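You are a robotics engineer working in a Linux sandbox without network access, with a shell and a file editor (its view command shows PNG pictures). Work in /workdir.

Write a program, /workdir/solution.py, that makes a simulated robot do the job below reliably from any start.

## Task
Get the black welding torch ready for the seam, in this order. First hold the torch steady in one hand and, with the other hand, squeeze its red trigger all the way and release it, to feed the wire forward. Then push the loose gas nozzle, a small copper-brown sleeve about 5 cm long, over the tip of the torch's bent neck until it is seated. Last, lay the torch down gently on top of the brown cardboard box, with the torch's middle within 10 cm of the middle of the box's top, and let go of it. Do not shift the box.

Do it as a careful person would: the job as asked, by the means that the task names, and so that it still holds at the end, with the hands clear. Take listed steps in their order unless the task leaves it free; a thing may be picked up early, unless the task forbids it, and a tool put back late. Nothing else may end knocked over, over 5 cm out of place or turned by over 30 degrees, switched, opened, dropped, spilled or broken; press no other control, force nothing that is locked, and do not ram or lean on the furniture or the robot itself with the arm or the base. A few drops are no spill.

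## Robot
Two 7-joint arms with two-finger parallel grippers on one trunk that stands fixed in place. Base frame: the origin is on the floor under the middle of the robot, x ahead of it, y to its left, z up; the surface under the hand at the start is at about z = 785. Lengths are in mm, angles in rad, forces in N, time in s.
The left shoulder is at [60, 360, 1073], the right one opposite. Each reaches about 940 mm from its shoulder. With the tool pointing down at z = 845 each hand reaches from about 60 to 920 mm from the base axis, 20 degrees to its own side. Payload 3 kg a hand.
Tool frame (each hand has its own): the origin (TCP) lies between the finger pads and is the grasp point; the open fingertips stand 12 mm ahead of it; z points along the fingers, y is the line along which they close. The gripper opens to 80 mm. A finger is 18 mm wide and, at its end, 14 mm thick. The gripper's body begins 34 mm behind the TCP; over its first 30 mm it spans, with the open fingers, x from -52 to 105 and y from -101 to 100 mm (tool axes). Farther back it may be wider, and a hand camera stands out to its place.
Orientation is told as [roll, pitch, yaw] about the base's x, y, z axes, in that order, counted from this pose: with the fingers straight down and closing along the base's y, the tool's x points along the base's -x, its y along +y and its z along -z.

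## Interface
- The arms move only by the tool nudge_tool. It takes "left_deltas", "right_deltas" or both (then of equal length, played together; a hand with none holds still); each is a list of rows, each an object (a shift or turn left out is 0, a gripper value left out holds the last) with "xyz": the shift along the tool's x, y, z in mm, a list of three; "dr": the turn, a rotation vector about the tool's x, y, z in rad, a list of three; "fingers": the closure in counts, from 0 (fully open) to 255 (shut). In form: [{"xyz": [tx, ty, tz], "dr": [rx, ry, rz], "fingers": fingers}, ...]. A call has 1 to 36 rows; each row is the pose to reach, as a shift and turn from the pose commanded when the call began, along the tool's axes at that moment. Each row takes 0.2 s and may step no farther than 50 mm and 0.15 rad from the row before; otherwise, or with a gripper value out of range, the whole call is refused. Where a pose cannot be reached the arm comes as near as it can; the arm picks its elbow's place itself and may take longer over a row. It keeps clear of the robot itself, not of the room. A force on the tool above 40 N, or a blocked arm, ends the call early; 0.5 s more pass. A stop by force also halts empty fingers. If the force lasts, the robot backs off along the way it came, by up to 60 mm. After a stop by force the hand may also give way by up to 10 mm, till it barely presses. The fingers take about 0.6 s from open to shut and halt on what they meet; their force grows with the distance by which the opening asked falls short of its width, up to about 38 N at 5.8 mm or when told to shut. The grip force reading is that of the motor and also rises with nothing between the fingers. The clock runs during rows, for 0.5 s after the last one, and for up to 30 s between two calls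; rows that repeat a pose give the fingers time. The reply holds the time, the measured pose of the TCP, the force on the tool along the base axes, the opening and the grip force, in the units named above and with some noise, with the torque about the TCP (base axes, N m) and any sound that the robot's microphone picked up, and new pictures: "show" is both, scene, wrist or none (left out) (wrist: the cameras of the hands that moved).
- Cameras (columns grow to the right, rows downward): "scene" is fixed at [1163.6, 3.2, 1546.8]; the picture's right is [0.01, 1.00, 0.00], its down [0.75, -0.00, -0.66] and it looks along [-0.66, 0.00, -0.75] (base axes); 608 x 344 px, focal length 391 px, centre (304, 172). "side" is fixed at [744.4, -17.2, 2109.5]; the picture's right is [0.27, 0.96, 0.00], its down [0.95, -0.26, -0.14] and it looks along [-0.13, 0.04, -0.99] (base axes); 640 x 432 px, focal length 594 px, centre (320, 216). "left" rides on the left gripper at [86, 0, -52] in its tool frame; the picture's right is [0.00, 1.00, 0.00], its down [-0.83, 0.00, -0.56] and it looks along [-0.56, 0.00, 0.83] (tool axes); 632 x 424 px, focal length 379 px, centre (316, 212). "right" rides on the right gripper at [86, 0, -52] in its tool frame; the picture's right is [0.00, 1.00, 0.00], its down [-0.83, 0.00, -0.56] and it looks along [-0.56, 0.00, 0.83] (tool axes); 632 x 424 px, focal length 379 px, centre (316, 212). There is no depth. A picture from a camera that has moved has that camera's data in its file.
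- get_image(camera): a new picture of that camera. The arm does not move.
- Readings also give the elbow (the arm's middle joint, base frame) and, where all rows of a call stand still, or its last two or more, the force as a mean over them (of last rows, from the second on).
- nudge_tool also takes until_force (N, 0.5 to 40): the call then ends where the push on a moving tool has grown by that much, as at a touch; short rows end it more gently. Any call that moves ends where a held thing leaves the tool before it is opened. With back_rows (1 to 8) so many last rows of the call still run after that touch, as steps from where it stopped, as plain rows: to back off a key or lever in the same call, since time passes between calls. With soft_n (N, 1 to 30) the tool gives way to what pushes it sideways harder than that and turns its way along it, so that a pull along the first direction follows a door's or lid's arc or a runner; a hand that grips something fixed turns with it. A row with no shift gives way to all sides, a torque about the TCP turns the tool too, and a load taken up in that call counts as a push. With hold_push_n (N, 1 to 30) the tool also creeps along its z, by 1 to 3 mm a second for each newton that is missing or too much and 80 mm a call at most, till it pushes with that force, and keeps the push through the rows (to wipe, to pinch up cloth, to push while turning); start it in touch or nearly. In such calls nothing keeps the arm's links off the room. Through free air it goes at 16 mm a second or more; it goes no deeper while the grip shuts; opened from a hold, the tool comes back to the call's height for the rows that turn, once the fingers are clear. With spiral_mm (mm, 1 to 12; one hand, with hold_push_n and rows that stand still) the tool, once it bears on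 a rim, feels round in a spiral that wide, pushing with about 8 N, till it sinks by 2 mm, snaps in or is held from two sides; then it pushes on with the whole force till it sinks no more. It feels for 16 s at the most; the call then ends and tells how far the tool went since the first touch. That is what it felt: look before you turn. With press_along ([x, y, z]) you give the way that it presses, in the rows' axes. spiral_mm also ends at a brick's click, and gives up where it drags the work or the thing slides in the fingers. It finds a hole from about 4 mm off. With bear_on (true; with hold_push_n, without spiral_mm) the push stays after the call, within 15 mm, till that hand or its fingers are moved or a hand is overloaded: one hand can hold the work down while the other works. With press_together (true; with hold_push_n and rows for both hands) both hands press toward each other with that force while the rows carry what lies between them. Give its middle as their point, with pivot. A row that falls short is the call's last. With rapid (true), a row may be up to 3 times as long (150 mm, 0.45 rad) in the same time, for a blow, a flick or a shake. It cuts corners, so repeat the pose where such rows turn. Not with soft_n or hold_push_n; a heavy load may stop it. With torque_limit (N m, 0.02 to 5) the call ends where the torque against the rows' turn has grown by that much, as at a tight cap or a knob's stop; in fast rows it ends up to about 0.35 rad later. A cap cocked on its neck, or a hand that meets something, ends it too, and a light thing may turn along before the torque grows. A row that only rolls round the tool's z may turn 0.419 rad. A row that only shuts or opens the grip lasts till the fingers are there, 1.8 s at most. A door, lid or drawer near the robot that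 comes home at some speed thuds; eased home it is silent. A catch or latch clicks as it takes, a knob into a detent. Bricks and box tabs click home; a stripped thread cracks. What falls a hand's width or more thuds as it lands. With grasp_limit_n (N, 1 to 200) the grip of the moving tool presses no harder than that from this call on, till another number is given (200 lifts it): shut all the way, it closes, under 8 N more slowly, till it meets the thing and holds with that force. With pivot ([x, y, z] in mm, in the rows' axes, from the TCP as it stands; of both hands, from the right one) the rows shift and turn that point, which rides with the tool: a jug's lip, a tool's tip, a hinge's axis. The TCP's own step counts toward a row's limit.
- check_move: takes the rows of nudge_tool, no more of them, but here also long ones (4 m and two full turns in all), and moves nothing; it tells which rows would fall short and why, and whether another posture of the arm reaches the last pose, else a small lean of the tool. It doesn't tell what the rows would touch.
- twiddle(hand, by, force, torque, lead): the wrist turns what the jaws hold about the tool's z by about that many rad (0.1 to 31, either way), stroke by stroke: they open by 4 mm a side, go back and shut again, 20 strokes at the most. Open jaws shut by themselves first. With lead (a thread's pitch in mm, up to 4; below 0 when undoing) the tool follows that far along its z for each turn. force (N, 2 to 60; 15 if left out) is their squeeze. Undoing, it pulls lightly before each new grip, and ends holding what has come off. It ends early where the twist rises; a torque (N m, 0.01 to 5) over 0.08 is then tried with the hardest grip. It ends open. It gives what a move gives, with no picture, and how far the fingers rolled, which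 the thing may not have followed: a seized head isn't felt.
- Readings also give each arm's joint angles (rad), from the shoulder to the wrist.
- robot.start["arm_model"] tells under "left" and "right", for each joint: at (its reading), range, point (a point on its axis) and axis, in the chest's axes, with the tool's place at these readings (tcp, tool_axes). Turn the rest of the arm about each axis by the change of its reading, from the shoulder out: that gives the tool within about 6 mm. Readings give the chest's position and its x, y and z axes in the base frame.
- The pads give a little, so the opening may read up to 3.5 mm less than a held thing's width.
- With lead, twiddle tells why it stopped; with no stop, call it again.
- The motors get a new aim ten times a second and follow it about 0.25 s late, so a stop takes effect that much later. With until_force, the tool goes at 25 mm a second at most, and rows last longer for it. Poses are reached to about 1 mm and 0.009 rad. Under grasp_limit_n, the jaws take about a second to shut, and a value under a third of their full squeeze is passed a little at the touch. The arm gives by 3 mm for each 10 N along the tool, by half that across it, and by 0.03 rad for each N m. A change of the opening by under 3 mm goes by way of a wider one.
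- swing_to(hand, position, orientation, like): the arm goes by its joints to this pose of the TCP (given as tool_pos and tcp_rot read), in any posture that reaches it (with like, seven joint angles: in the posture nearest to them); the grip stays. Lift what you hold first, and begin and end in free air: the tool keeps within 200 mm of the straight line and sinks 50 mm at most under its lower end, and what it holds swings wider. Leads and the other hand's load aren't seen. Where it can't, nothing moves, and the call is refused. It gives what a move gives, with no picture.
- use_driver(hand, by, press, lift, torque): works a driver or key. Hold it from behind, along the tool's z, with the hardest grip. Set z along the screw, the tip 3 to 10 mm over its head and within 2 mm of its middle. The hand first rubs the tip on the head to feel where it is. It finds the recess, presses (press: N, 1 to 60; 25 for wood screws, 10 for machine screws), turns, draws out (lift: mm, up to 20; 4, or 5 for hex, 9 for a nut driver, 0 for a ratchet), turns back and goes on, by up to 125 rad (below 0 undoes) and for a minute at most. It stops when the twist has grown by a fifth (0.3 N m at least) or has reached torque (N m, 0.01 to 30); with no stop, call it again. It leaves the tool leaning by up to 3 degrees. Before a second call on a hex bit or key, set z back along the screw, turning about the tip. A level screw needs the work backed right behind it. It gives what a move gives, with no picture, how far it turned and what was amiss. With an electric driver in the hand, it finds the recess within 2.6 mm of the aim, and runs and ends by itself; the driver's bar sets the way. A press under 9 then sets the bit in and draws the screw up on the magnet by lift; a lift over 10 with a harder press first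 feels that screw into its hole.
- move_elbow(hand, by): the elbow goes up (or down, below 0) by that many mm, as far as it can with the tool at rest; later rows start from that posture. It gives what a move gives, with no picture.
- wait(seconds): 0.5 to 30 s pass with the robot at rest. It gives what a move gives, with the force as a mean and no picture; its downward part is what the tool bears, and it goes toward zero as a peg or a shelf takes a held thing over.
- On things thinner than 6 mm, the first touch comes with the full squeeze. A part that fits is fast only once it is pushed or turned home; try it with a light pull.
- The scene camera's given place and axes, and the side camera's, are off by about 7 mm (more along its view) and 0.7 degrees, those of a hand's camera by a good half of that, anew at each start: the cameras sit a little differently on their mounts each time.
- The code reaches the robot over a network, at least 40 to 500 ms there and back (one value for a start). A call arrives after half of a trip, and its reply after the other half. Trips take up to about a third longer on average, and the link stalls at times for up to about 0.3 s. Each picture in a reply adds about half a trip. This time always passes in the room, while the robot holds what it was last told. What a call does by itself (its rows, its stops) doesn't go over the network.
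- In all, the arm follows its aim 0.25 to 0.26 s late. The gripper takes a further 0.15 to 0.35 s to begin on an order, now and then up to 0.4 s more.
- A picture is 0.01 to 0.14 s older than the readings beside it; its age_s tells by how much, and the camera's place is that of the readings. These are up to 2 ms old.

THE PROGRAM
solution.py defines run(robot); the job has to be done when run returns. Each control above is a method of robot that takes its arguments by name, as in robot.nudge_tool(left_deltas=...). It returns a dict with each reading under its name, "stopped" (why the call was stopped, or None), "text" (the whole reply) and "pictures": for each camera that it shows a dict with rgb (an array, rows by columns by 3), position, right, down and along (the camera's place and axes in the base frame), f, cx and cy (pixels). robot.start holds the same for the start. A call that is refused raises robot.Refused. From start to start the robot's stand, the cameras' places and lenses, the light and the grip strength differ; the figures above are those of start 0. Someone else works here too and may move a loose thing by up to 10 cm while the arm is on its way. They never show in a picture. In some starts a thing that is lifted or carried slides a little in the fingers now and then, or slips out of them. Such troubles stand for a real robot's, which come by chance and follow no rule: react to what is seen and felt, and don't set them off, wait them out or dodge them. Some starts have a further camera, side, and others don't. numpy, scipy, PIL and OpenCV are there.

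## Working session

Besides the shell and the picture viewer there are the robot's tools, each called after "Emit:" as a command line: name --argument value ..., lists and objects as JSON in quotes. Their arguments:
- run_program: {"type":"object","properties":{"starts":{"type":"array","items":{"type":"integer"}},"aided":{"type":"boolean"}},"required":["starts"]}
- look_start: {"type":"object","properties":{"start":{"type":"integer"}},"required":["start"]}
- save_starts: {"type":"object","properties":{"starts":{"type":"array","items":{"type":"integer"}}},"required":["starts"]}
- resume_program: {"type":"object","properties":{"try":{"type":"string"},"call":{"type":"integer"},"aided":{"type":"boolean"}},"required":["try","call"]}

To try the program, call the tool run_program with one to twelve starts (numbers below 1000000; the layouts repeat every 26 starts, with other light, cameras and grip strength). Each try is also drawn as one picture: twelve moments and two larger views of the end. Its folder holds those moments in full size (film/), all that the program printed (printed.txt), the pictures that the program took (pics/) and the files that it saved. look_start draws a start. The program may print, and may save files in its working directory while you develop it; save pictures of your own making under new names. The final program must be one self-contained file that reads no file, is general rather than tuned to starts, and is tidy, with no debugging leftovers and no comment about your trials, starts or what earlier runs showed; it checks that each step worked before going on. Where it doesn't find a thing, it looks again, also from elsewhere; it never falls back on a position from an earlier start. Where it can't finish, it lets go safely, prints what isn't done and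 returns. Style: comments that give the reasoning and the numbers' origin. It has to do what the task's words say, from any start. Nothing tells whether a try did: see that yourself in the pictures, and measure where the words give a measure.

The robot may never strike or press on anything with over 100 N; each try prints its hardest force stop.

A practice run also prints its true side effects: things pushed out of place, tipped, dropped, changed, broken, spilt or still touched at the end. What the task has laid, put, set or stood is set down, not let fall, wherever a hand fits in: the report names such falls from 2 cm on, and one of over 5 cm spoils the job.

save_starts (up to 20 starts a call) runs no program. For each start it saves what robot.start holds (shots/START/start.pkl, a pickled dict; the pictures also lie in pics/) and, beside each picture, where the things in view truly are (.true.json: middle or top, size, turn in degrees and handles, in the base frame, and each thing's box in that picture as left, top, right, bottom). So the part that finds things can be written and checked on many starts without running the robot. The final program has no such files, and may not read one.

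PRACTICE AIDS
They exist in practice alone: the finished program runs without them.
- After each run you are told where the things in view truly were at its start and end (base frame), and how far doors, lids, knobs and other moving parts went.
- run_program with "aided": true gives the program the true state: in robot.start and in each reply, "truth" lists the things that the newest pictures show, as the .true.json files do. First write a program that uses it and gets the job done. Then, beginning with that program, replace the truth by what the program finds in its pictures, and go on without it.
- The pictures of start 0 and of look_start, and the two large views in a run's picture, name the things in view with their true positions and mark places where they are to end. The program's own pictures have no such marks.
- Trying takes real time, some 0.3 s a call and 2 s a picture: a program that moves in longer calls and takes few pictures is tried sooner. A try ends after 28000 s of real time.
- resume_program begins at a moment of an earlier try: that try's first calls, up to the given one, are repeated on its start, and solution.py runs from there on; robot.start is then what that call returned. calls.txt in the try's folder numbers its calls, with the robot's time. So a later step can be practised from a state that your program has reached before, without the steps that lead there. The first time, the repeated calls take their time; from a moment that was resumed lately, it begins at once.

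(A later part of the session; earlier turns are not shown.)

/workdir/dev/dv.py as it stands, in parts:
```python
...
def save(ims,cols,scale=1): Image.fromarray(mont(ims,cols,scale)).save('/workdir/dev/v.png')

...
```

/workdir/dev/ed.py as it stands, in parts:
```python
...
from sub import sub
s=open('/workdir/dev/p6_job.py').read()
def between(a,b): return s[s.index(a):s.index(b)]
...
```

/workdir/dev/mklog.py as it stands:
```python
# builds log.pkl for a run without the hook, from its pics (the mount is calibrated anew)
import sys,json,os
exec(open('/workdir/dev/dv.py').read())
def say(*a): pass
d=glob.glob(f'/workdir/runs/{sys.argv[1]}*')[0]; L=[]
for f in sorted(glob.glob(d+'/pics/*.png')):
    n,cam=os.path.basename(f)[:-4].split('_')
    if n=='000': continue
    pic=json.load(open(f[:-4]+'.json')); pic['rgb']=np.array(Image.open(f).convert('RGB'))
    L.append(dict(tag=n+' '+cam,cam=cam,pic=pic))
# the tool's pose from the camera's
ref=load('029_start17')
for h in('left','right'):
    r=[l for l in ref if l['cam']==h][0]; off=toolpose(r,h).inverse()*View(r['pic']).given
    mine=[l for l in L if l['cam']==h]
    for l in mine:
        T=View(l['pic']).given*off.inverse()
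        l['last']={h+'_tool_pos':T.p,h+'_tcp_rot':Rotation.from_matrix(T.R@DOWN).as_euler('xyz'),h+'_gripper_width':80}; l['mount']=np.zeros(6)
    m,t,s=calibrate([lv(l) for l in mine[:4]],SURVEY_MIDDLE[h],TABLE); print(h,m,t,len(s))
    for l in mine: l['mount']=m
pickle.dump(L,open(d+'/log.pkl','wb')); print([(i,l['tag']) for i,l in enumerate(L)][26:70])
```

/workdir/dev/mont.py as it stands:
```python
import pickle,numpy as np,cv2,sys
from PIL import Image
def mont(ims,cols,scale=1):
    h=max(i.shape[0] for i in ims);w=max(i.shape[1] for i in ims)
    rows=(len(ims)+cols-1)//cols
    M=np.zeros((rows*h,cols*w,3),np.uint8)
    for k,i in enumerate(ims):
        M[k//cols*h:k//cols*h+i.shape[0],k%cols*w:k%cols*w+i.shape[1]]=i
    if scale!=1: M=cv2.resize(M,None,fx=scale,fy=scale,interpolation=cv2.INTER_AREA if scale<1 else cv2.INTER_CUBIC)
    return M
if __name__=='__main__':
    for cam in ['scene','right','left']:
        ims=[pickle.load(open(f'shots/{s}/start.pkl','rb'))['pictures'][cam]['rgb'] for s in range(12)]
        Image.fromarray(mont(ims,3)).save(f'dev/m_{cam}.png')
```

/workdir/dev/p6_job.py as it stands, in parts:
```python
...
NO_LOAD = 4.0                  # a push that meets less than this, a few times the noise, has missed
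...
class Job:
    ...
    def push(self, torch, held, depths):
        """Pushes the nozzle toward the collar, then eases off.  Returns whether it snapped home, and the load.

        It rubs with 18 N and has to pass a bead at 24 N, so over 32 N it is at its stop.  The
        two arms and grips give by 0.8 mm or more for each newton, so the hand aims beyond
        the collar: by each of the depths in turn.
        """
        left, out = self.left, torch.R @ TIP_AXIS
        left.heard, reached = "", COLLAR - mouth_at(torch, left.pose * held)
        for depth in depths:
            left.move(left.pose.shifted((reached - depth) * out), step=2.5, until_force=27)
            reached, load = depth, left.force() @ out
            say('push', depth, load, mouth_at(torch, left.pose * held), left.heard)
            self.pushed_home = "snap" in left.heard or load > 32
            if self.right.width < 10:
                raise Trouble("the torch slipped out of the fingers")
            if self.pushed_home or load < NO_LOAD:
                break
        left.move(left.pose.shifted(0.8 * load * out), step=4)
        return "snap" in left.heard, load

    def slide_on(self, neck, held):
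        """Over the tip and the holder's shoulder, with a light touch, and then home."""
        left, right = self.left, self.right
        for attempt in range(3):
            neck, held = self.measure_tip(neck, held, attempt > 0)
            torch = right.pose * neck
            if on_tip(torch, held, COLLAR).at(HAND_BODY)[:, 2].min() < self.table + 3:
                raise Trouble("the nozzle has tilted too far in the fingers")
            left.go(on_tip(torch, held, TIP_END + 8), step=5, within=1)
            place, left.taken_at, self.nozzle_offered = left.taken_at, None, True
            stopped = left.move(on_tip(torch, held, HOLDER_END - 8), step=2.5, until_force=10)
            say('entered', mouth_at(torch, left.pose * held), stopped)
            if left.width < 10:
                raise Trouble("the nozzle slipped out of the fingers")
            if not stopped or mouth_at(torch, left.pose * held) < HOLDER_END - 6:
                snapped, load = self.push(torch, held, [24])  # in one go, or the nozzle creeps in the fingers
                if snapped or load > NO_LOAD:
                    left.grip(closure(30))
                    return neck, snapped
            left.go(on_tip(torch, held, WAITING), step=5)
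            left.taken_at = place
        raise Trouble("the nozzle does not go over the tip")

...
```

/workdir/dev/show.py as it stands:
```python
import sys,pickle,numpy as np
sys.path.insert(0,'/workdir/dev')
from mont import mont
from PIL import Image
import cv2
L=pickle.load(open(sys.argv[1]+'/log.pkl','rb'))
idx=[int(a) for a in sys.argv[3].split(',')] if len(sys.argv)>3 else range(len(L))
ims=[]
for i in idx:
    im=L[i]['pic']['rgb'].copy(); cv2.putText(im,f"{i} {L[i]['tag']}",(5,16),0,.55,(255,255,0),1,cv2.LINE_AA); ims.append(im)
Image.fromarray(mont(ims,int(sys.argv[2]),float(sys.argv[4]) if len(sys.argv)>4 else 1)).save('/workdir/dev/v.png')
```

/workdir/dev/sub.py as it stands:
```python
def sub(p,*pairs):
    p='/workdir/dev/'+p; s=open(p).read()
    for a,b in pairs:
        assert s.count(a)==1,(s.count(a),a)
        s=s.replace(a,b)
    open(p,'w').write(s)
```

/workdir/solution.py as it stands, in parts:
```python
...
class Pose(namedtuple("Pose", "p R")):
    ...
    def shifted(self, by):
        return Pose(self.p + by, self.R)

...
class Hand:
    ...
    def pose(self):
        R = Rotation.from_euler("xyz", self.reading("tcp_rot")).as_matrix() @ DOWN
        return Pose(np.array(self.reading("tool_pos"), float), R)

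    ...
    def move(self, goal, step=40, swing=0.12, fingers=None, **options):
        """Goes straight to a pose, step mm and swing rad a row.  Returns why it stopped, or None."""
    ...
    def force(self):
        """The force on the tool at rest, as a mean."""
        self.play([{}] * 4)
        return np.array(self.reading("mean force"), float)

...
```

```bash
cd /workdir; grep -aE '#|stopped' runs/035_start9/trace.txt | grep -av "truth w\|seek carton\|seek torch\|swung" | cut -c1-135 | sed -n '/squeeze/,/STEP lay_on/p'
```

```text
  # squeeze -32  click 43.1
 78 190.5 r touch_down<set_torch_down n12 [ 611.5 -208.2  815. ] [  1 -17  80] F [0.2, -1.1, -2.6] T [0.04, 0.02, 0.25] w 36.6 22.3  st
  # touch [-0.17  0.71  6.37]
  # STEP fit_nozzle
  # seek nozzle [650.05 169.9  837.43] [-180.   -0.  180.] 0.95
  # nozzle rooms [14. 33. 41.  5. 68. 74. 75.]
  # nozzle check [ 0.14 -0.1   0.01] 0.96 [0.801, 0.426, -0.548, 2.33, -0.648, -0.077, 1.011]
103 248.2 l carry<carry            n23 [622.4 174.7 835.8] [ 0 19 25] F [-0.4, 0.9, 0.6] T [-0.02, -0.01, 0.03] w 0.1 17.6  stopped in 
  # TROUBLE stopped in row 9 (left hand): the held thing left the tool; the commanded pose is now the measured one
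  # STEP fit_nozzle
  # seek nozzle [569.17 162.17 793.19] [  -0.7  -90.  -173.2] 0.92
  # nozzle rooms [28.]
  # nozzle check [0.04 0.13 0.02] 1.0 [0.007, 0.326, 0.312, 2.339, -1.759, 0.305, -1.073]
  # waiting [-0.052, 0.422, 0.497, 2.29, 1.604, 0.031, 1.075]
  # check [ 0.55 -0.18  0.08] [-0.1  0.7 -0.3] 0.67 room 5.19 [0.396, 0.504, 0.164, 1.833, -0.25, 0.766, -0.717]
  # wide fit [-1.92 -0.13  0.96] [ 0.1 -0.2  0. ] 1.0
  # held nozzle [-0.26 -0.15  1.3 ] [ 0.1 -0.1 -0. ] 1.0 17.1
  # tip [ 0.78  3.09 -5.16] [-3.3  0.7  0.6] 0.77 [540.82 134.97 822.08]
  # wide fit [-2.28 -0.01 -0.72] [ 0.1 -2.6  0. ] 1.0
  # held nozzle [-0.22  0.   -0.19] [-0.  -0.1  0. ] 1.0 17.1
  # tip [ 0.45 -0.27 -1.98] [-3.1 -0.1  0.2] 0.88 [542.37 134.39 827.45]
  # FAULT neck
  # TROUBLE induced slip
152 373.6 l carry<carry            n25 [567.7 153.3 833.8] [  0  32 -47] F [-0.1, 0.8, 0.9] T [-0.01, 0.02, 0.0] w 0.0 16.9  stopped in
157 381.7 r touch_down<let_go      n4  [636.8 -32.4 820.4] [-6  2 82] F [-0.3, 0.6, 2.8] T [-0.02, 0.0, 0.03] w 38.0 0.1  stopped in ro
  # touch [ 1.6  0.6 18.2]
  # STEP fit_nozzle
  # seek nozzle [579.35 143.73 793.53] [  0.5 -90.  -26. ] 1.0
  # nozzle rooms [14.]
  # nozzle check [ 0.25 -0.19  0.02] 1.0 [0.435, 0.712, -0.038, 1.56, -0.002, 1.445, -0.047]
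184 453.8 l carry<carry            n25 [534.5 171.6 834.3] [ 0 30 73] F [0.6, 0.2, 0.2] T [0.0, -0.01, 0.04] w 0.0 18.2  stopped in row
  # TROUBLE stopped in row 25 (left hand): the held thing left the tool; the commanded pose is now the measured one
  # STEP fit_nozzle
  # seek nozzle [555.59 187.67 793.4 ] [ 173.6  -90.  -120.6] 0.96
  # nozzle rooms [57.]
  # nozzle check [-0.1  -0.13  0.02] 1.0 [0.332, 0.449, -0.173, 2.065, 0.682, 1.051, 0.616]
210 513.5 l carry<carry            n8  [544.5 172.6 834.2] [ 0 33 53] F [0.8, -0.3, 0.2] T [0.04, -0.01, -0.01] w 0.0 17.3  stopped in 
  # TROUBLE stopped in row 1 (left hand): the held thing left the tool; the commanded pose is now the measured one
  # STEP fit_nozzle
  # seek nozzle [555.98 188.55 793.39] [  0.2 -90.   52.7] 0.93
  # nozzle rooms [58.]
  # nozzle check [ 0.11 -0.23  0.03] 1.0 [0.421, 0.457, -0.267, 2.059, 0.716, 1.077, 0.595]
237 575.6 l carry<carry            n8  [545.8 174.3 834.6] [ 0 33 52] F [-0.1, 0.7, 0.5] T [-0.02, -0.01, 0.01] w 0.1 16.5  stopped in 
  # TROUBLE stopped in row 1 (left hand): the held thing left the tool; the commanded pose is now the measured one
  # STEP fit_nozzle
  # seek nozzle [554.39 186.97 793.17] [ 177.9  -90.  -123.3] 0.93
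  # nozzle rooms [57.]
  # nozzle check [ 0.11 -0.22  0.03] 1.0 [0.478, 0.45, -0.325, 2.08, 0.766, 1.061, 0.59]
265 638.0 l carry<carry            n16 [532.2 171.4 834.7] [ 0 30 76] F [0.3, 0.1, 0.4] T [-0.03, 0.01, -0.01] w 0.1 17.3  stopped in r
  # TROUBLE stopped in row 1 (left hand): the held thing left the tool; the commanded pose is now the measured one
  # STEP fit_nozzle
  # seek nozzle [541.66 187.66 793.29] [  1.3 -90.   68.8] 0.99
  # nozzle rooms [61.]
  # nozzle check [ 0.3  -0.05  0.03] 1.0 [0.291, 0.347, -0.117, 2.241, 0.846, 0.864, 0.742]
  # waiting [0.436, 0.328, 0.042, 2.347, 1.96, 0.147, 0.92]
  # check [ 0.63  0.42 -0.14] [-0.1  0.6 -0.5] 0.67 room 22.28 [0.508, 0.501, 0.03, 1.824, -0.061, 0.84, -0.925]
  # wide fit [ 0.47 -0.04  1.46] [ 0.  -1.1  0. ] 0.95
  # held nozzle [ 0.26 -0.05  1.59] [0.  0.1 0. ] 0.95 17.0
  # tip [ 1.31  3.23 -5.14] [-3.4  0.7 -0.7] 0.9 [512.78 126.82 824.27]
  # entered 64.42 None
  # push 24 17.92 27.28  snap
318 762.2 r touch_down<fit_nozzle  n12 [615.9 -36.4 805.4] [ 0  2 86] F [-0.3, -1.0, -3.6] T [-0.09, 0.03, -0.18] w 13.0 22.0  stopped 
  # touch [0.  0.  4.6]
  # on tip 46.0 46.06 score 7.32 0.91
  # STEP lay_on_carton
```

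```bash
cd /workdir; python3 - <<'E'
import sys; sys.path.insert(0,'dev')
from sub import sub
sub('p6_job.py',
('''        """Pushes the nozzle toward the collar, then eases off.  Returns whether it snapped home, and the load.
''','''        """Pushes the nozzle toward the collar, then eases off.  Returns whether it snapped home, and if it missed.
'''),
('''            left.move(left.pose.shifted((reached - depth) * out), step=2.5, until_force=27)
            reached, load = depth, left.force() @ out
''','''            stopped = left.move(left.pose.shifted((reached - depth) * out), step=2.5, until_force=27)
            reached, load = depth, left.force() @ out
'''),
('''        left.move(left.pose.shifted(0.8 * load * out), step=4)
        return "snap" in left.heard, load
''','''        left.move(left.pose.shifted(0.8 * load * out), step=4)
        snapped = "snap" in left.heard
        return snapped, load < NO_LOAD and not (snapped or stopped)  # after a stop the hand has given way by itself
'''),
('''                snapped, load = self.push(torch, held, [24])  # in one go, or the nozzle creeps in the fingers
                if snapped or load > NO_LOAD:
''','''                snapped, missed = self.push(torch, held, [24])  # in one go, or the nozzle creeps in the fingers
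                if not missed:
'''))
E
python3 dev/final.py; cp solution.py dev/final_v2.py
```

```text
unused: ['__mul__']
1570 lines; longest 120 0
```

Emit:
run_program --starts '[501,502,503,504,505,506,507,508,509,510,511,512]'

```text
start 501: the program ran to its end; ended at 687 s after 292 calls; force stops 0; side effects: none; picture: runs/036_start501/film.png
truly, at the start (base frame, mm): welding torch middle [531.0, -124.0, 804.0], turned -90.0 degrees; torch trigger middle [552.0, -134.0, 803.0], turned to -0.0 degrees (shut 0.0, open 8.0); wire carton middle [790.0, -60.0, 820.0], turned -90.0 degrees; gas nozzle middle [600.0, 170.0, 811.0], turned -90.0 degrees; angle bracket middle [787.0, -250.0, 804.0], turned -90.0 degrees; fillet base plate middle [770.0, -250.0, 787.0], turned -90.0 degrees; butt joint plate middle [764.0, 190.0, 787.0], turned -90.0 degrees; butt joint plate middle [816.0, 190.0, 787.0], turned -90.0 degrees; box section offcut middle [830.0, 392.0, 812.0], turned 0.0 degrees; near frame rail middle [945.0, -208.0, 869.0], turned -90.0 degrees
truly, at the end (base frame, mm): welding torch middle [733.0, -37.0, 865.0], turned -132.0 degrees; torch trigger middle [741.0, -58.0, 867.0], turned to -0.0 degrees (shut 0.0, open 8.0); wire carton middle [790.0, -60.0, 820.0], turned -90.0 degrees; torch cable middle [506.0, -639.0, 777.0]; box section offcut middle [830.0, 392.0, 812.0], turned 0.0 degrees; angle bracket middle [787.0, -250.0, 804.0], turned -90.0 degrees; gas nozzle middle [723.0, 130.0, 859.0], turned -161.0 degrees; fillet base plate middle [770.0, -250.0, 787.0], turned -90.0 degrees; butt joint plate middle [764.0, 190.0, 787.0], turned -90.0 degrees; butt joint plate middle [816.0, 190.0, 787.0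], turned -90.0 degrees
truly, parts that move: torch trigger turns from 0 (shut) to 8 (open) degrees: -0 at the start, -0 to 8 on the way, -0 at the end; near clamp arm turns from 0 (shut) to 85 (open) degrees: 1.3 at the start, 1.3 to 1.3 on the way, 1.3 at the end; near clamp handle turns from 0 (shut) to 60 (open) degrees: -0 at the start, -0 to -0 on the way, -0 at the end
Trying again: stopped in row 16 (left hand): the held thing left the tool; the commanded pose is now the measured one
Trying again: stopped in row 1 (left hand): the held thing left the tool; the commanded pose is now the measured one
Trying again: the nozzle is not to be seen in the fingers
The wire is fed, the nozzle is seated and the torch lies on the box.

start 502: the program ran to its end; ended at 996 s after 425 calls; force stops 0; side effects: torch/cap tipped; picture: runs/036_start502/film.png
truly, at the start (base frame, mm): welding torch middle [532.0, -74.0, 804.0], turned -90.0 degrees; torch trigger middle [552.0, -84.0, 803.0], turned to -0.0 degrees (shut 0.0, open 8.0); wire carton middle [790.0, -10.0, 820.0], turned -90.0 degrees; gas nozzle middle [600.0, 220.0, 811.0], turned -90.0 degrees; angle bracket middle [787.0, -200.0, 804.0], turned -90.0 degrees; fillet base plate middle [770.0, -200.0, 787.0], turned -90.0 degrees; near frame rail middle [945.0, -158.0, 869.0], turned -90.0 degrees; butt joint plate middle [764.0, 240.0, 787.0], turned -90.0 degrees; near clamp arm middle [969.0, -431.0, 900.0], turned to 1.3 degrees (shut 0.0, open 85.0); near clamp handle middle [1001.0, -431.0, 950.0], turned to -0.0 degrees (shut 0.0, open 60.0)
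truly, at the end (base frame, mm): welding torch middle [563.0, -39.0, 801.0], turned -137.0 degrees; torch trigger middle [570.0, -60.0, 802.0], turned to -0.0 degrees (shut 0.0, open 8.0); wire carton middle [790.0, -10.0, 820.0], turned -90.0 degrees; gas nozzle middle [524.0, 162.0, 794.0], turned -4.0 degrees; box section offcut middle [830.0, 442.0, 812.0], turned 0.0 degrees; butt joint plate middle [764.0, 240.0, 787.0], turned -90.0 degrees; torch cable middle [428.0, -622.0, 738.0]; angle bracket middle [787.0, -200.0, 804.0], turned -90.0 degrees; fillet base plate middle [770.0, -200.0, 787.0], turned -90.0 degrees; butt joint plate middle [816.0, 240.0, 787.0], turned -90.0 degrees
truly, parts that move: torch trigger turns from 0 (shut) to 8 (open) degrees: -0 at the start, -0 to 8 on the way, -0 at the end; near clamp arm turns from 0 (shut) to 85 (open) degrees: 1.3 at the start, 1.3 to 1.3 on the way, 1.3 at the end; near clamp handle turns from 0 (shut) to 60 (open) degrees: -0 at the start, -0 to -0 on the way, -0 at the end
Trying again: the nozzle slipped out of the fingers
Trying again: the nozzle is no longer where it was
Trying again: the nozzle is no longer where it was
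Trying again: the nozzle is no longer where it was
Trying again: the nozzle is no longer where it was
Trying again: the nozzle is no longer where it was
Trying again: the nozzle is no longer where it was
Trying again: the nozzle is no longer where it was
Trying again: the nozzle is no longer where it was
Trying again: the nozzle is no longer where it was
Trying again: the nozzle is no longer where it was
Trying again: the nozzle is no longer where it was
Trying again: the nozzle is no longer where it was
Trying again: the nozzle is no longer where it was
Not done: seating the nozzle, laying the torch on the box

start 503: the program ran to its end; ended at 687 s after 301 calls; force stops 0; side effects: none; picture: runs/036_start503/film.png
truly, at the start (base frame, mm): welding torch middle [581.0, -124.0, 804.0], turned -90.0 degrees; torch trigger middle [602.0, -134.0, 803.0], turned to -0.0 degrees (shut 0.0, open 8.0); wire carton middle [840.0, -60.0, 820.0], turned -90.0 degrees; gas nozzle middle [650.0, 170.0, 811.0], turned -90.0 degrees; angle bracket middle [837.0, -250.0, 804.0], turned -90.0 degrees; fillet base plate middle [820.0, -250.0, 787.0], turned -90.0 degrees; butt joint plate middle [814.0, 190.0, 787.0], turned -90.0 degrees
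truly, at the end (base frame, mm): welding torch middle [783.0, -37.0, 865.0], turned -135.0 degrees; torch trigger middle [790.0, -58.0, 867.0], turned to -0.0 degrees (shut 0.0, open 8.0); wire carton middle [840.0, -60.0, 820.0], turned -90.0 degrees; torch cable middle [552.0, -640.0, 776.0]; gas nozzle middle [780.0, 131.0, 859.0], turned -121.0 degrees; fillet base plate middle [820.0, -250.0, 787.0], turned -90.0 degrees; angle bracket middle [837.0, -250.0, 804.0], turned -90.0 degrees; box section offcut middle [880.0, 392.0, 812.0], turned 0.0 degrees; butt joint plate middle [814.0, 190.0, 787.0], turned -90.0 degrees
truly, parts that move: torch trigger turns from 0 (shut) to 8 (open) degrees: -0 at the start, -0 to 8 on the way, -0 at the end; near clamp arm turns from 0 (shut) to 85 (open) degrees: 1.3 at the start, 1.3 to 1.3 on the way, 1.3 at the end; near clamp handle turns from 0 (shut) to 60 (open) degrees: -0 at the start, -0 to -0 on the way, -0 at the end
Trying again: the nozzle has tilted too far in the fingers
While putting back: stopped in row 15 (left hand): the held thing left the tool; the commanded pose is now the measured one
Trying again: stopped in row 1 (left hand): the held thing left the tool; the commanded pose is now the measured one
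Trying again: stopped in row 16 (left hand): the held thing left the tool; the commanded pose is now the measured one
The wire is fed, the nozzle is seated and the torch lies on the box.

start 504: the program ran to its end; ended at 408 s after 174 calls; force stops 0; side effects: none; picture: runs/036_start504/film.png
truly, at the start (base frame, mm): welding torch middle [531.0, -174.0, 804.0], turned -90.0 degrees; torch trigger middle [551.0, -184.0, 803.0], turned to -0.0 degrees (shut 0.0, open 8.0); wire carton middle [790.0, -110.0, 820.0], turned -90.0 degrees; gas nozzle middle [600.0, 120.0, 811.0], turned -90.0 degrees; angle bracket middle [787.0, -300.0, 804.0], turned -90.0 degrees; fillet base plate middle [770.0, -300.0, 787.0], turned -90.0 degrees; butt joint plate middle [764.0, 140.0, 787.0], turned -90.0 degrees; butt joint plate middle [816.0, 140.0, 787.0], turned -90.0 degrees; box section offcut middle [830.0, 342.0, 812.0], turned 0.0 degrees
truly, at the end (base frame, mm): welding torch middle [734.0, -86.0, 865.0], turned -134.0 degrees; torch trigger middle [741.0, -107.0, 867.0], turned to -0.0 degrees (shut 0.0, open 8.0); wire carton middle [790.0, -110.0, 820.0], turned -90.0 degrees; angle bracket middle [787.0, -300.0, 804.0], turned -90.0 degrees; fillet base plate middle [770.0, -300.0, 787.0], turned -90.0 degrees; box section offcut middle [830.0, 342.0, 812.0], turned 0.0 degrees; torch cable middle [503.0, -690.0, 776.0]; gas nozzle middle [730.0, 81.0, 859.0], turned 45.0 degrees; butt joint plate middle [764.0, 140.0, 787.0], turned -90.0 degrees
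truly, parts that move: torch trigger turns from 0 (shut) to 8 (open) degrees: -0 at the start, -0 to 8 on the way, -0 at the end
The wire is fed, the nozzle is seated and the torch lies on the box.

start 505: the program ran to its end; ended at 436 s after 185 calls; force stops 0; side effects: none; picture: runs/036_start505/film.png
truly, at the start (base frame, mm): welding torch middle [531.0, -124.0, 804.0], turned -90.0 degrees; torch trigger middle [552.0, -134.0, 803.0], turned to -0.0 degrees (shut 0.0, open 8.0); wire carton middle [790.0, -60.0, 820.0], turned -90.0 degrees; gas nozzle middle [600.0, 170.0, 811.0], turned -90.0 degrees; fillet base plate middle [770.0, -250.0, 787.0], turned -90.0 degrees; angle bracket middle [787.0, -250.0, 804.0], turned -90.0 degrees; butt joint plate middle [764.0, 190.0, 787.0], turned -90.0 degrees; butt joint plate middle [816.0, 190.0, 787.0], turned -90.0 degrees; torch cable middle [497.0, -662.0, 778.0]; near frame rail middle [945.0, -208.0, 869.0], turned -90.0 degrees
truly, at the end (base frame, mm): welding torch middle [736.0, -38.0, 865.0], turned -133.0 degrees; torch trigger middle [744.0, -59.0, 867.0], turned to -0.0 degrees (shut 0.0, open 8.0); wire carton middle [790.0, -60.0, 820.0], turned -90.0 degrees; torch cable middle [506.0, -639.0, 778.0]; box section offcut middle [830.0, 392.0, 812.0], turned 0.0 degrees; angle bracket middle [787.0, -250.0, 804.0], turned -90.0 degrees; fillet base plate middle [770.0, -250.0, 787.0], turned -90.0 degrees; gas nozzle middle [728.0, 129.0, 860.0], turned 55.0 degrees; butt joint plate middle [764.0, 190.0, 787.0], turned -90.0 degrees; butt joint plate middle [816.0, 190.0, 787.0], turned -90.0 degrees
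truly, parts that move: torch trigger turns from 0 (shut) to 8 (open) degrees: -0 at the start, -0 to 8 on the way, -0 at the end; near clamp handle turns from 0 (shut) to 60 (open) degrees: -0 at the start, -0 to -0 on the way, -0 at the end
The wire is fed, the nozzle is seated and the torch lies on the box.

start 506: the program ran to its end; ended at 436 s after 179 calls; force stops 0; side effects: none; picture: runs/036_start506/film.png
truly, at the start (base frame, mm): welding torch middle [532.0, -74.0, 804.0], turned -90.0 degrees; torch trigger middle [552.0, -84.0, 803.0], turned to -0.0 degrees (shut 0.0, open 8.0); wire carton middle [790.0, -10.0, 820.0], turned -90.0 degrees; gas nozzle middle [600.0, 220.0, 811.0], turned -90.0 degrees; angle bracket middle [787.0, -200.0, 804.0], turned -90.0 degrees; fillet base plate middle [770.0, -200.0, 787.0], turned -90.0 degrees; butt joint plate middle [764.0, 240.0, 787.0], turned -90.0 degrees; near frame rail middle [945.0, -158.0, 869.0], turned -90.0 degrees; butt joint plate middle [816.0, 240.0, 787.0], turned -90.0 degrees
truly, at the end (base frame, mm): welding torch middle [734.0, 11.0, 865.0], turned -133.0 degrees; torch trigger middle [741.0, -9.0, 867.0], turned to -0.0 degrees (shut 0.0, open 8.0); wire carton middle [790.0, -10.0, 820.0], turned -90.0 degrees; torch cable middle [505.0, -590.0, 777.0]; gas nozzle middle [725.0, 179.0, 860.0], turned 54.0 degrees; box section offcut middle [830.0, 442.0, 812.0], turned 0.0 degrees; butt joint plate middle [764.0, 240.0, 787.0], turned -90.0 degrees; angle bracket middle [787.0, -200.0, 804.0], turned -90.0 degrees; fillet base plate middle [770.0, -200.0, 787.0], turned -90.0 degrees; butt joint plate middle [816.0, 240.0, 787.0],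 turned -90.0 degrees
truly, parts that move: torch trigger turns from 0 (shut) to 8 (open) degrees: -0 at the start, -0 to 8 on the way, -0 at the end; near clamp arm turns from 0 (shut) to 85 (open) degrees: 1.3 at the start, 1.3 to 1.3 on the way, 1.3 at the end; near clamp handle turns from 0 (shut) to 60 (open) degrees: -0 at the start, -0 to -0 on the way, -0 at the end
The wire is fed, the nozzle is seated and the torch lies on the box.

start 507: the program ran to its end; ended at 402 s after 180 calls; force stops 0; side effects: none; picture: runs/036_start507/film.png
truly, at the start (base frame, mm): welding torch middle [581.0, -124.0, 804.0], turned -90.0 degrees; torch trigger middle [602.0, -134.0, 803.0], turned to -0.0 degrees (shut 0.0, open 8.0); wire carton middle [840.0, -60.0, 820.0], turned -90.0 degrees; gas nozzle middle [650.0, 170.0, 811.0], turned -90.0 degrees; butt joint plate middle [814.0, 190.0, 787.0], turned -90.0 degrees; fillet base plate middle [820.0, -250.0, 787.0], turned -90.0 degrees; angle bracket middle [837.0, -250.0, 804.0], turned -90.0 degrees; butt joint plate middle [866.0, 190.0, 787.0], turned -90.0 degrees
truly, at the end (base frame, mm): welding torch middle [786.0, -35.0, 865.0], turned -135.0 degrees; torch trigger middle [793.0, -56.0, 867.0], turned to -0.0 degrees (shut 0.0, open 8.0); wire carton middle [840.0, -60.0, 820.0], turned -90.0 degrees; torch cable middle [552.0, -640.0, 776.0]; gas nozzle middle [785.0, 132.0, 859.0], turned 52.0 degrees; box section offcut middle [880.0, 392.0, 812.0], turned 0.0 degrees; fillet base plate middle [820.0, -250.0, 787.0], turned -90.0 degrees; angle bracket middle [837.0, -250.0, 804.0], turned -90.0 degrees; butt joint plate middle [814.0, 190.0, 787.0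], turned -90.0 degrees
truly, parts that move: torch trigger turns from 0 (shut) to 8 (open) degrees: -0 at the start, -0 to 8 on the way, -0 at the end; near clamp handle turns from 0 (shut) to 60 (open) degrees: -0 at the start, -0 to -0 on the way, -0 at the end
The wire is fed, the nozzle is seated and the torch lies on the box.

start 508: the program ran to its end; ended at 441 s after 183 calls; force stops 0; side effects: none; picture: runs/036_start508/film.png
truly, at the start (base frame, mm): welding torch middle [531.0, -174.0, 804.0], turned -90.0 degrees; torch trigger middle [551.0, -184.0, 803.0], turned to -0.0 degrees (shut 0.0, open 8.0); wire carton middle [790.0, -110.0, 820.0], turned -90.0 degrees; gas nozzle middle [600.0, 120.0, 811.0], turned -90.0 degrees; butt joint plate middle [764.0, 140.0, 787.0], turned -90.0 degrees; angle bracket middle [787.0, -300.0, 804.0], turned -90.0 degrees; fillet base plate middle [770.0, -300.0, 787.0], turned -90.0 degrees; butt joint plate middle [816.0, 140.0, 787.0], turned -90.0 degrees; box section offcut middle [830.0, 342.0, 812.0], turned 0.0 degrees; torch cable middle [497.0, -712.0, 778.0]; near frame rail middle [945.0, -258.0, 869.0], turned -90.0 degrees
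truly, at the end (base frame, mm): welding torch middle [737.0, -86.0, 865.0], turned -135.0 degrees; torch trigger middle [744.0, -107.0, 867.0], turned to -0.0 degrees (shut 0.0, open 8.0); wire carton middle [790.0, -110.0, 820.0], turned -90.0 degrees; angle bracket middle [787.0, -300.0, 804.0], turned -90.0 degrees; fillet base plate middle [770.0, -300.0, 787.0], turned -90.0 degrees; box section offcut middle [830.0, 342.0, 812.0], turned 0.0 degrees; torch cable middle [503.0, -690.0, 777.0]; gas nozzle middle [736.0, 81.0, 859.0], turned 56.0 degrees; butt joint plate middle [764.0, 140.0, 787.0], turned -90.0 degrees
truly, parts that move: torch trigger turns from 0 (shut) to 8 (open) degrees: -0 at the start, -0 to 8 on the way, -0 at the end; near clamp handle turns from 0 (shut) to 60 (open) degrees: -0 at the start, -0 to -0 on the way, -0 at the end
The wire is fed, the nozzle is seated and the torch lies on the box.

start 509: the program ran to its end; ended at 427 s after 174 calls; force stops 0; side effects: none; picture: runs/036_start509/film.png
truly, at the start (base frame, mm): welding torch middle [531.0, -124.0, 804.0], turned -90.0 degrees; torch trigger middle [552.0, -134.0, 803.0], turned to -0.0 degrees (shut 0.0, open 8.0); wire carton middle [790.0, -60.0, 820.0], turned -90.0 degrees; angle bracket middle [787.0, -250.0, 804.0], turned -90.0 degrees; fillet base plate middle [770.0, -250.0, 787.0], turned -90.0 degrees; gas nozzle middle [600.0, 170.0, 811.0], turned -90.0 degrees; near frame rail middle [945.0, -208.0, 869.0], turned -90.0 degrees; butt joint plate middle [764.0, 190.0, 787.0], turned -90.0 degrees; butt joint plate middle [816.0, 190.0, 787.0], turned -90.0 degrees; box section offcut middle [830.0, 392.0, 812.0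], turned 0.0 degrees
truly, at the end (base frame, mm): welding torch middle [733.0, -40.0, 865.0], turned -132.0 degrees; torch trigger middle [740.0, -60.0, 867.0], turned to -0.0 degrees (shut 0.0, open 8.0); wire carton middle [790.0, -60.0, 820.0], turned -90.0 degrees; torch cable middle [506.0, -640.0, 778.0]; box section offcut middle [830.0, 392.0, 812.0], turned 0.0 degrees; gas nozzle middle [722.0, 128.0, 860.0], turned 55.0 degrees; angle bracket middle [787.0, -250.0, 804.0], turned -90.0 degrees; fillet base plate middle [770.0, -250.0, 787.0], turned -90.0 degrees; butt joint plate middle [764.0, 190.0, 787.0], turned -90.0 degrees; butt joint plate middle [816.0, 190.0, 787.0], turned -90.0 degrees
truly, parts that move: torch trigger turns from 0 (shut) to 8 (open) degrees: -0 at the start, -0 to 8 on the way, -0 at the end
The wire is fed, the nozzle is seated and the torch lies on the box.

start 510: the program ran to its end; ended at 445 s after 181 calls; force stops 0; side effects: none; picture: runs/036_start510/film.png
truly, at the start (base frame, mm): welding torch middle [532.0, -74.0, 804.0], turned -90.0 degrees; torch trigger middle [552.0, -84.0, 803.0], turned to -0.0 degrees (shut 0.0, open 8.0); wire carton middle [790.0, -10.0, 820.0], turned -90.0 degrees; gas nozzle middle [600.0, 220.0, 811.0], turned -90.0 degrees; angle bracket middle [787.0, -200.0, 804.0], turned -90.0 degrees; fillet base plate middle [770.0, -200.0, 787.0], turned -90.0 degrees; butt joint plate middle [764.0, 240.0, 787.0], turned -90.0 degrees; butt joint plate middle [816.0, 240.0, 787.0], turned -90.0 degrees; near clamp arm middle [969.0, -431.0, 900.0], turned to 1.3 degrees (shut 0.0, open 85.0); near frame rail middle [945.0, -158.0, 869.0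], turned -90.0 degrees; box section offcut middle [830.0, 442.0, 812.0], turned 0.0 degrees; torch cable middle [497.0, -612.0, 778.0]
truly, at the end (base frame, mm): welding torch middle [734.0, 15.0, 865.0], turned -136.0 degrees; torch trigger middle [740.0, -6.0, 867.0], turned to -0.0 degrees (shut 0.0, open 8.0); wire carton middle [790.0, -10.0, 820.0], turned -90.0 degrees; torch cable middle [501.0, -590.0, 776.0]; gas nozzle middle [733.0, 183.0, 859.0], turned 52.0 degrees; box section offcut middle [830.0, 442.0, 812.0], turned 0.0 degrees; butt joint plate middle [764.0, 240.0, 787.0], turned -90.0 degrees; angle bracket middle [787.0, -200.0, 804.0], turned -90.0 degrees; fillet base plate middle [770.0, -200.0, 787.0], turned -90.0 degrees; butt joint plate middle [816.0, 240.0, 787.0], turned -90.0 degrees
truly, parts that move: torch trigger turns from 0 (shut) to 8 (open) degrees: -0 at the start, -0 to 8 on the way, -0 at the end; near clamp arm turns from 0 (shut) to 85 (open) degrees: 1.3 at the start, 1.3 to 1.3 on the way, 1.3 at the end
The wire is fed, the nozzle is seated and the torch lies on the box.

start 511: the program ran to its end; ended at 399 s after 175 calls; force stops 0; side effects: none; picture: runs/036_start511/film.png
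truly, at the start (base frame, mm): welding torch middle [582.0, -124.0, 804.0], turned -90.0 degrees; torch trigger middle [602.0, -134.0, 803.0], turned to -0.0 degrees (shut 0.0, open 8.0); wire carton middle [840.0, -60.0, 820.0], turned -90.0 degrees; gas nozzle middle [650.0, 170.0, 811.0], turned -90.0 degrees; butt joint plate middle [814.0, 190.0, 787.0], turned -90.0 degrees; fillet base plate middle [820.0, -250.0, 787.0], turned -90.0 degrees
truly, at the end (base frame, mm): welding torch middle [784.0, -36.0, 865.0], turned -135.0 degrees; torch trigger middle [791.0, -57.0, 867.0], turned to -0.0 degrees (shut 0.0, open 8.0); wire carton middle [840.0, -60.0, 820.0], turned -90.0 degrees; torch cable middle [552.0, -639.0, 776.0]; gas nozzle middle [781.0, 132.0, 859.0], turned 45.0 degrees; fillet base plate middle [820.0, -250.0, 787.0], turned -90.0 degrees; angle bracket middle [837.0, -250.0, 804.0], turned -90.0 degrees; box section offcut middle [880.0, 392.0, 812.0], turned 0.0 degrees; butt joint plate middle [814.0, 190.0, 787.0], turned -90.0 degrees
truly, parts that move: torch trigger turns from 0 (shut) to 8 (open) degrees: -0 at the start, -0 to 8 on the way, -0 at the end
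The wire is fed, the nozzle is seated and the torch lies on the box.

start 512: the program ran to its end; ended at 469 s after 183 calls; force stops 0; side effects: none; picture: runs/036_start512/film.png
truly, at the start (base frame, mm): welding torch middle [531.0, -174.0, 804.0], turned -90.0 degrees; torch trigger middle [551.0, -184.0, 803.0], turned to -0.0 degrees (shut 0.0, open 8.0); wire carton middle [790.0, -110.0, 820.0], turned -90.0 degrees; gas nozzle middle [600.0, 120.0, 811.0], turned -90.0 degrees; butt joint plate middle [764.0, 140.0, 787.0], turned -90.0 degrees; butt joint plate middle [816.0, 140.0, 787.0], turned -90.0 degrees; box section offcut middle [830.0, 342.0, 812.0], turned 0.0 degrees; fillet base plate middle [770.0, -300.0, 787.0], turned -90.0 degrees; angle bracket middle [787.0, -300.0, 804.0], turned -90.0 degrees; square tube middle [964.0, 311.0, 865.0], turned 0.0 degrees; square tube middle [967.0, 333.0, 865.0], turned 0.0 degrees
truly, at the end (base frame, mm): welding torch middle [735.0, -87.0, 865.0], turned -135.0 degrees; torch trigger middle [742.0, -108.0, 867.0], turned to -0.0 degrees (shut 0.0, open 8.0); wire carton middle [790.0, -110.0, 820.0], turned -90.0 degrees; angle bracket middle [787.0, -300.0, 804.0], turned -90.0 degrees; fillet base plate middle [770.0, -300.0, 787.0], turned -90.0 degrees; box section offcut middle [830.0, 342.0, 812.0], turned 0.0 degrees; torch cable middle [503.0, -690.0, 777.0]; gas nozzle middle [732.0, 81.0, 859.0], turned 52.0 degrees; butt joint plate middle [764.0, 140.0, 787.0], turned -90.0 degrees
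truly, parts that move: torch trigger turns from 0 (shut) to 8 (open) degrees: -0 at the start, -0 to 8 on the way, -0 at the end
The wire is fed, the nozzle is seated and the torch lies on the box.
```

```bash
cd /workdir; python3 dev/mklog.py 036_start502; python3 dev/show.py runs/036_start502 3 31,32,33,38,39,40,41,46,47,48,49,50 0.66
```

```text
left [ 0.98   0.771 -2.267  0.005  0.004  0.006] 784.8046082504326 1164
right [-5.072 -0.785  0.813  0.012 -0.008 -0.002] 785.2703132458898 574
[(26, '117 right'), (27, '119 right'), (28, '124 left'), (29, '126 left'), (30, '130 left'), (31, '140 right'), (32, '148 left'), (33, '150 left'), (34, '172 right'), (35, '174 right'), (36, '176 right'), (37, '178 right'), (38, '182 left'), (39, '184 left'), (40, '187 left'), (41, '196 right'), (42, '199 right'), (43, '201 right'), (44, '203 right'), (45, '206 left'), (46, '209 left'), (47, '212 left'), (48, '221 right'), (49, '223 right'), (50, '225 right'), (51, '227 right'), (52, '231 left'), (53, '233 left'), (54, '236 left'), (55, '245 right'), (56, '247 right'), (57, '249 right'), (58, '251 right'), (59, '256 left'), (60, '258 left'), (61, '261 left'), (62, '270 right'), (63, '272 right'), (64, '274 right'), (65, '276 right'), (66, '280 left'), (67, '282 left'), (68, '285 left'), (69, '294 right')]
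```

View /workdir/dev/v.png

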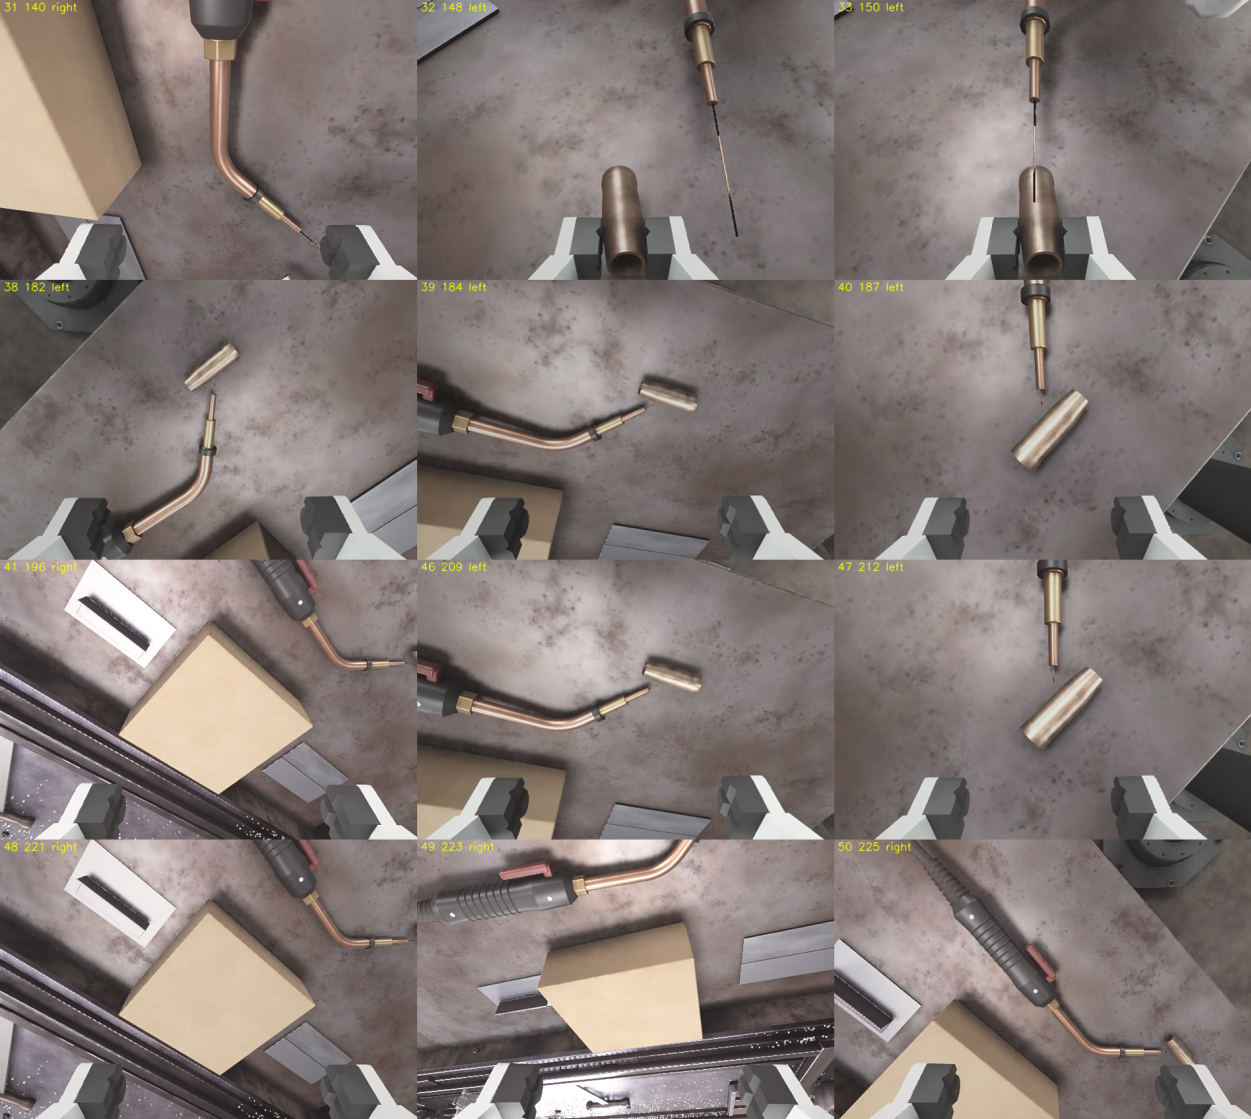

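```bash
cd /workdir; cat > dev/t21.py <<'E'
import sys,glob,numpy as np,cv2
sys.path.insert(0,'/workdir/dev')
from mont import mont
from PIL import Image
ims=[]
for d in sorted(glob.glob('/workdir/runs/'+sys.argv[1]+'*')):
    fs=sorted(glob.glob(d+'/pics/*_left.png'))
    f=fs[-3]
    im=np.array(Image.open(f).convert('RGB'))[40:340,140:560].copy()
    cv2.putText(im,d[-3:]+' '+f[-12:-9],(5,16),0,.55,(255,255,0),1,cv2.LINE_AA); ims.append(im)
Image.fromarray(mont(ims,3,1)).save('/workdir/dev/v.png')
E
python3 dev/t21.py 036
```

```text
(no output)
```

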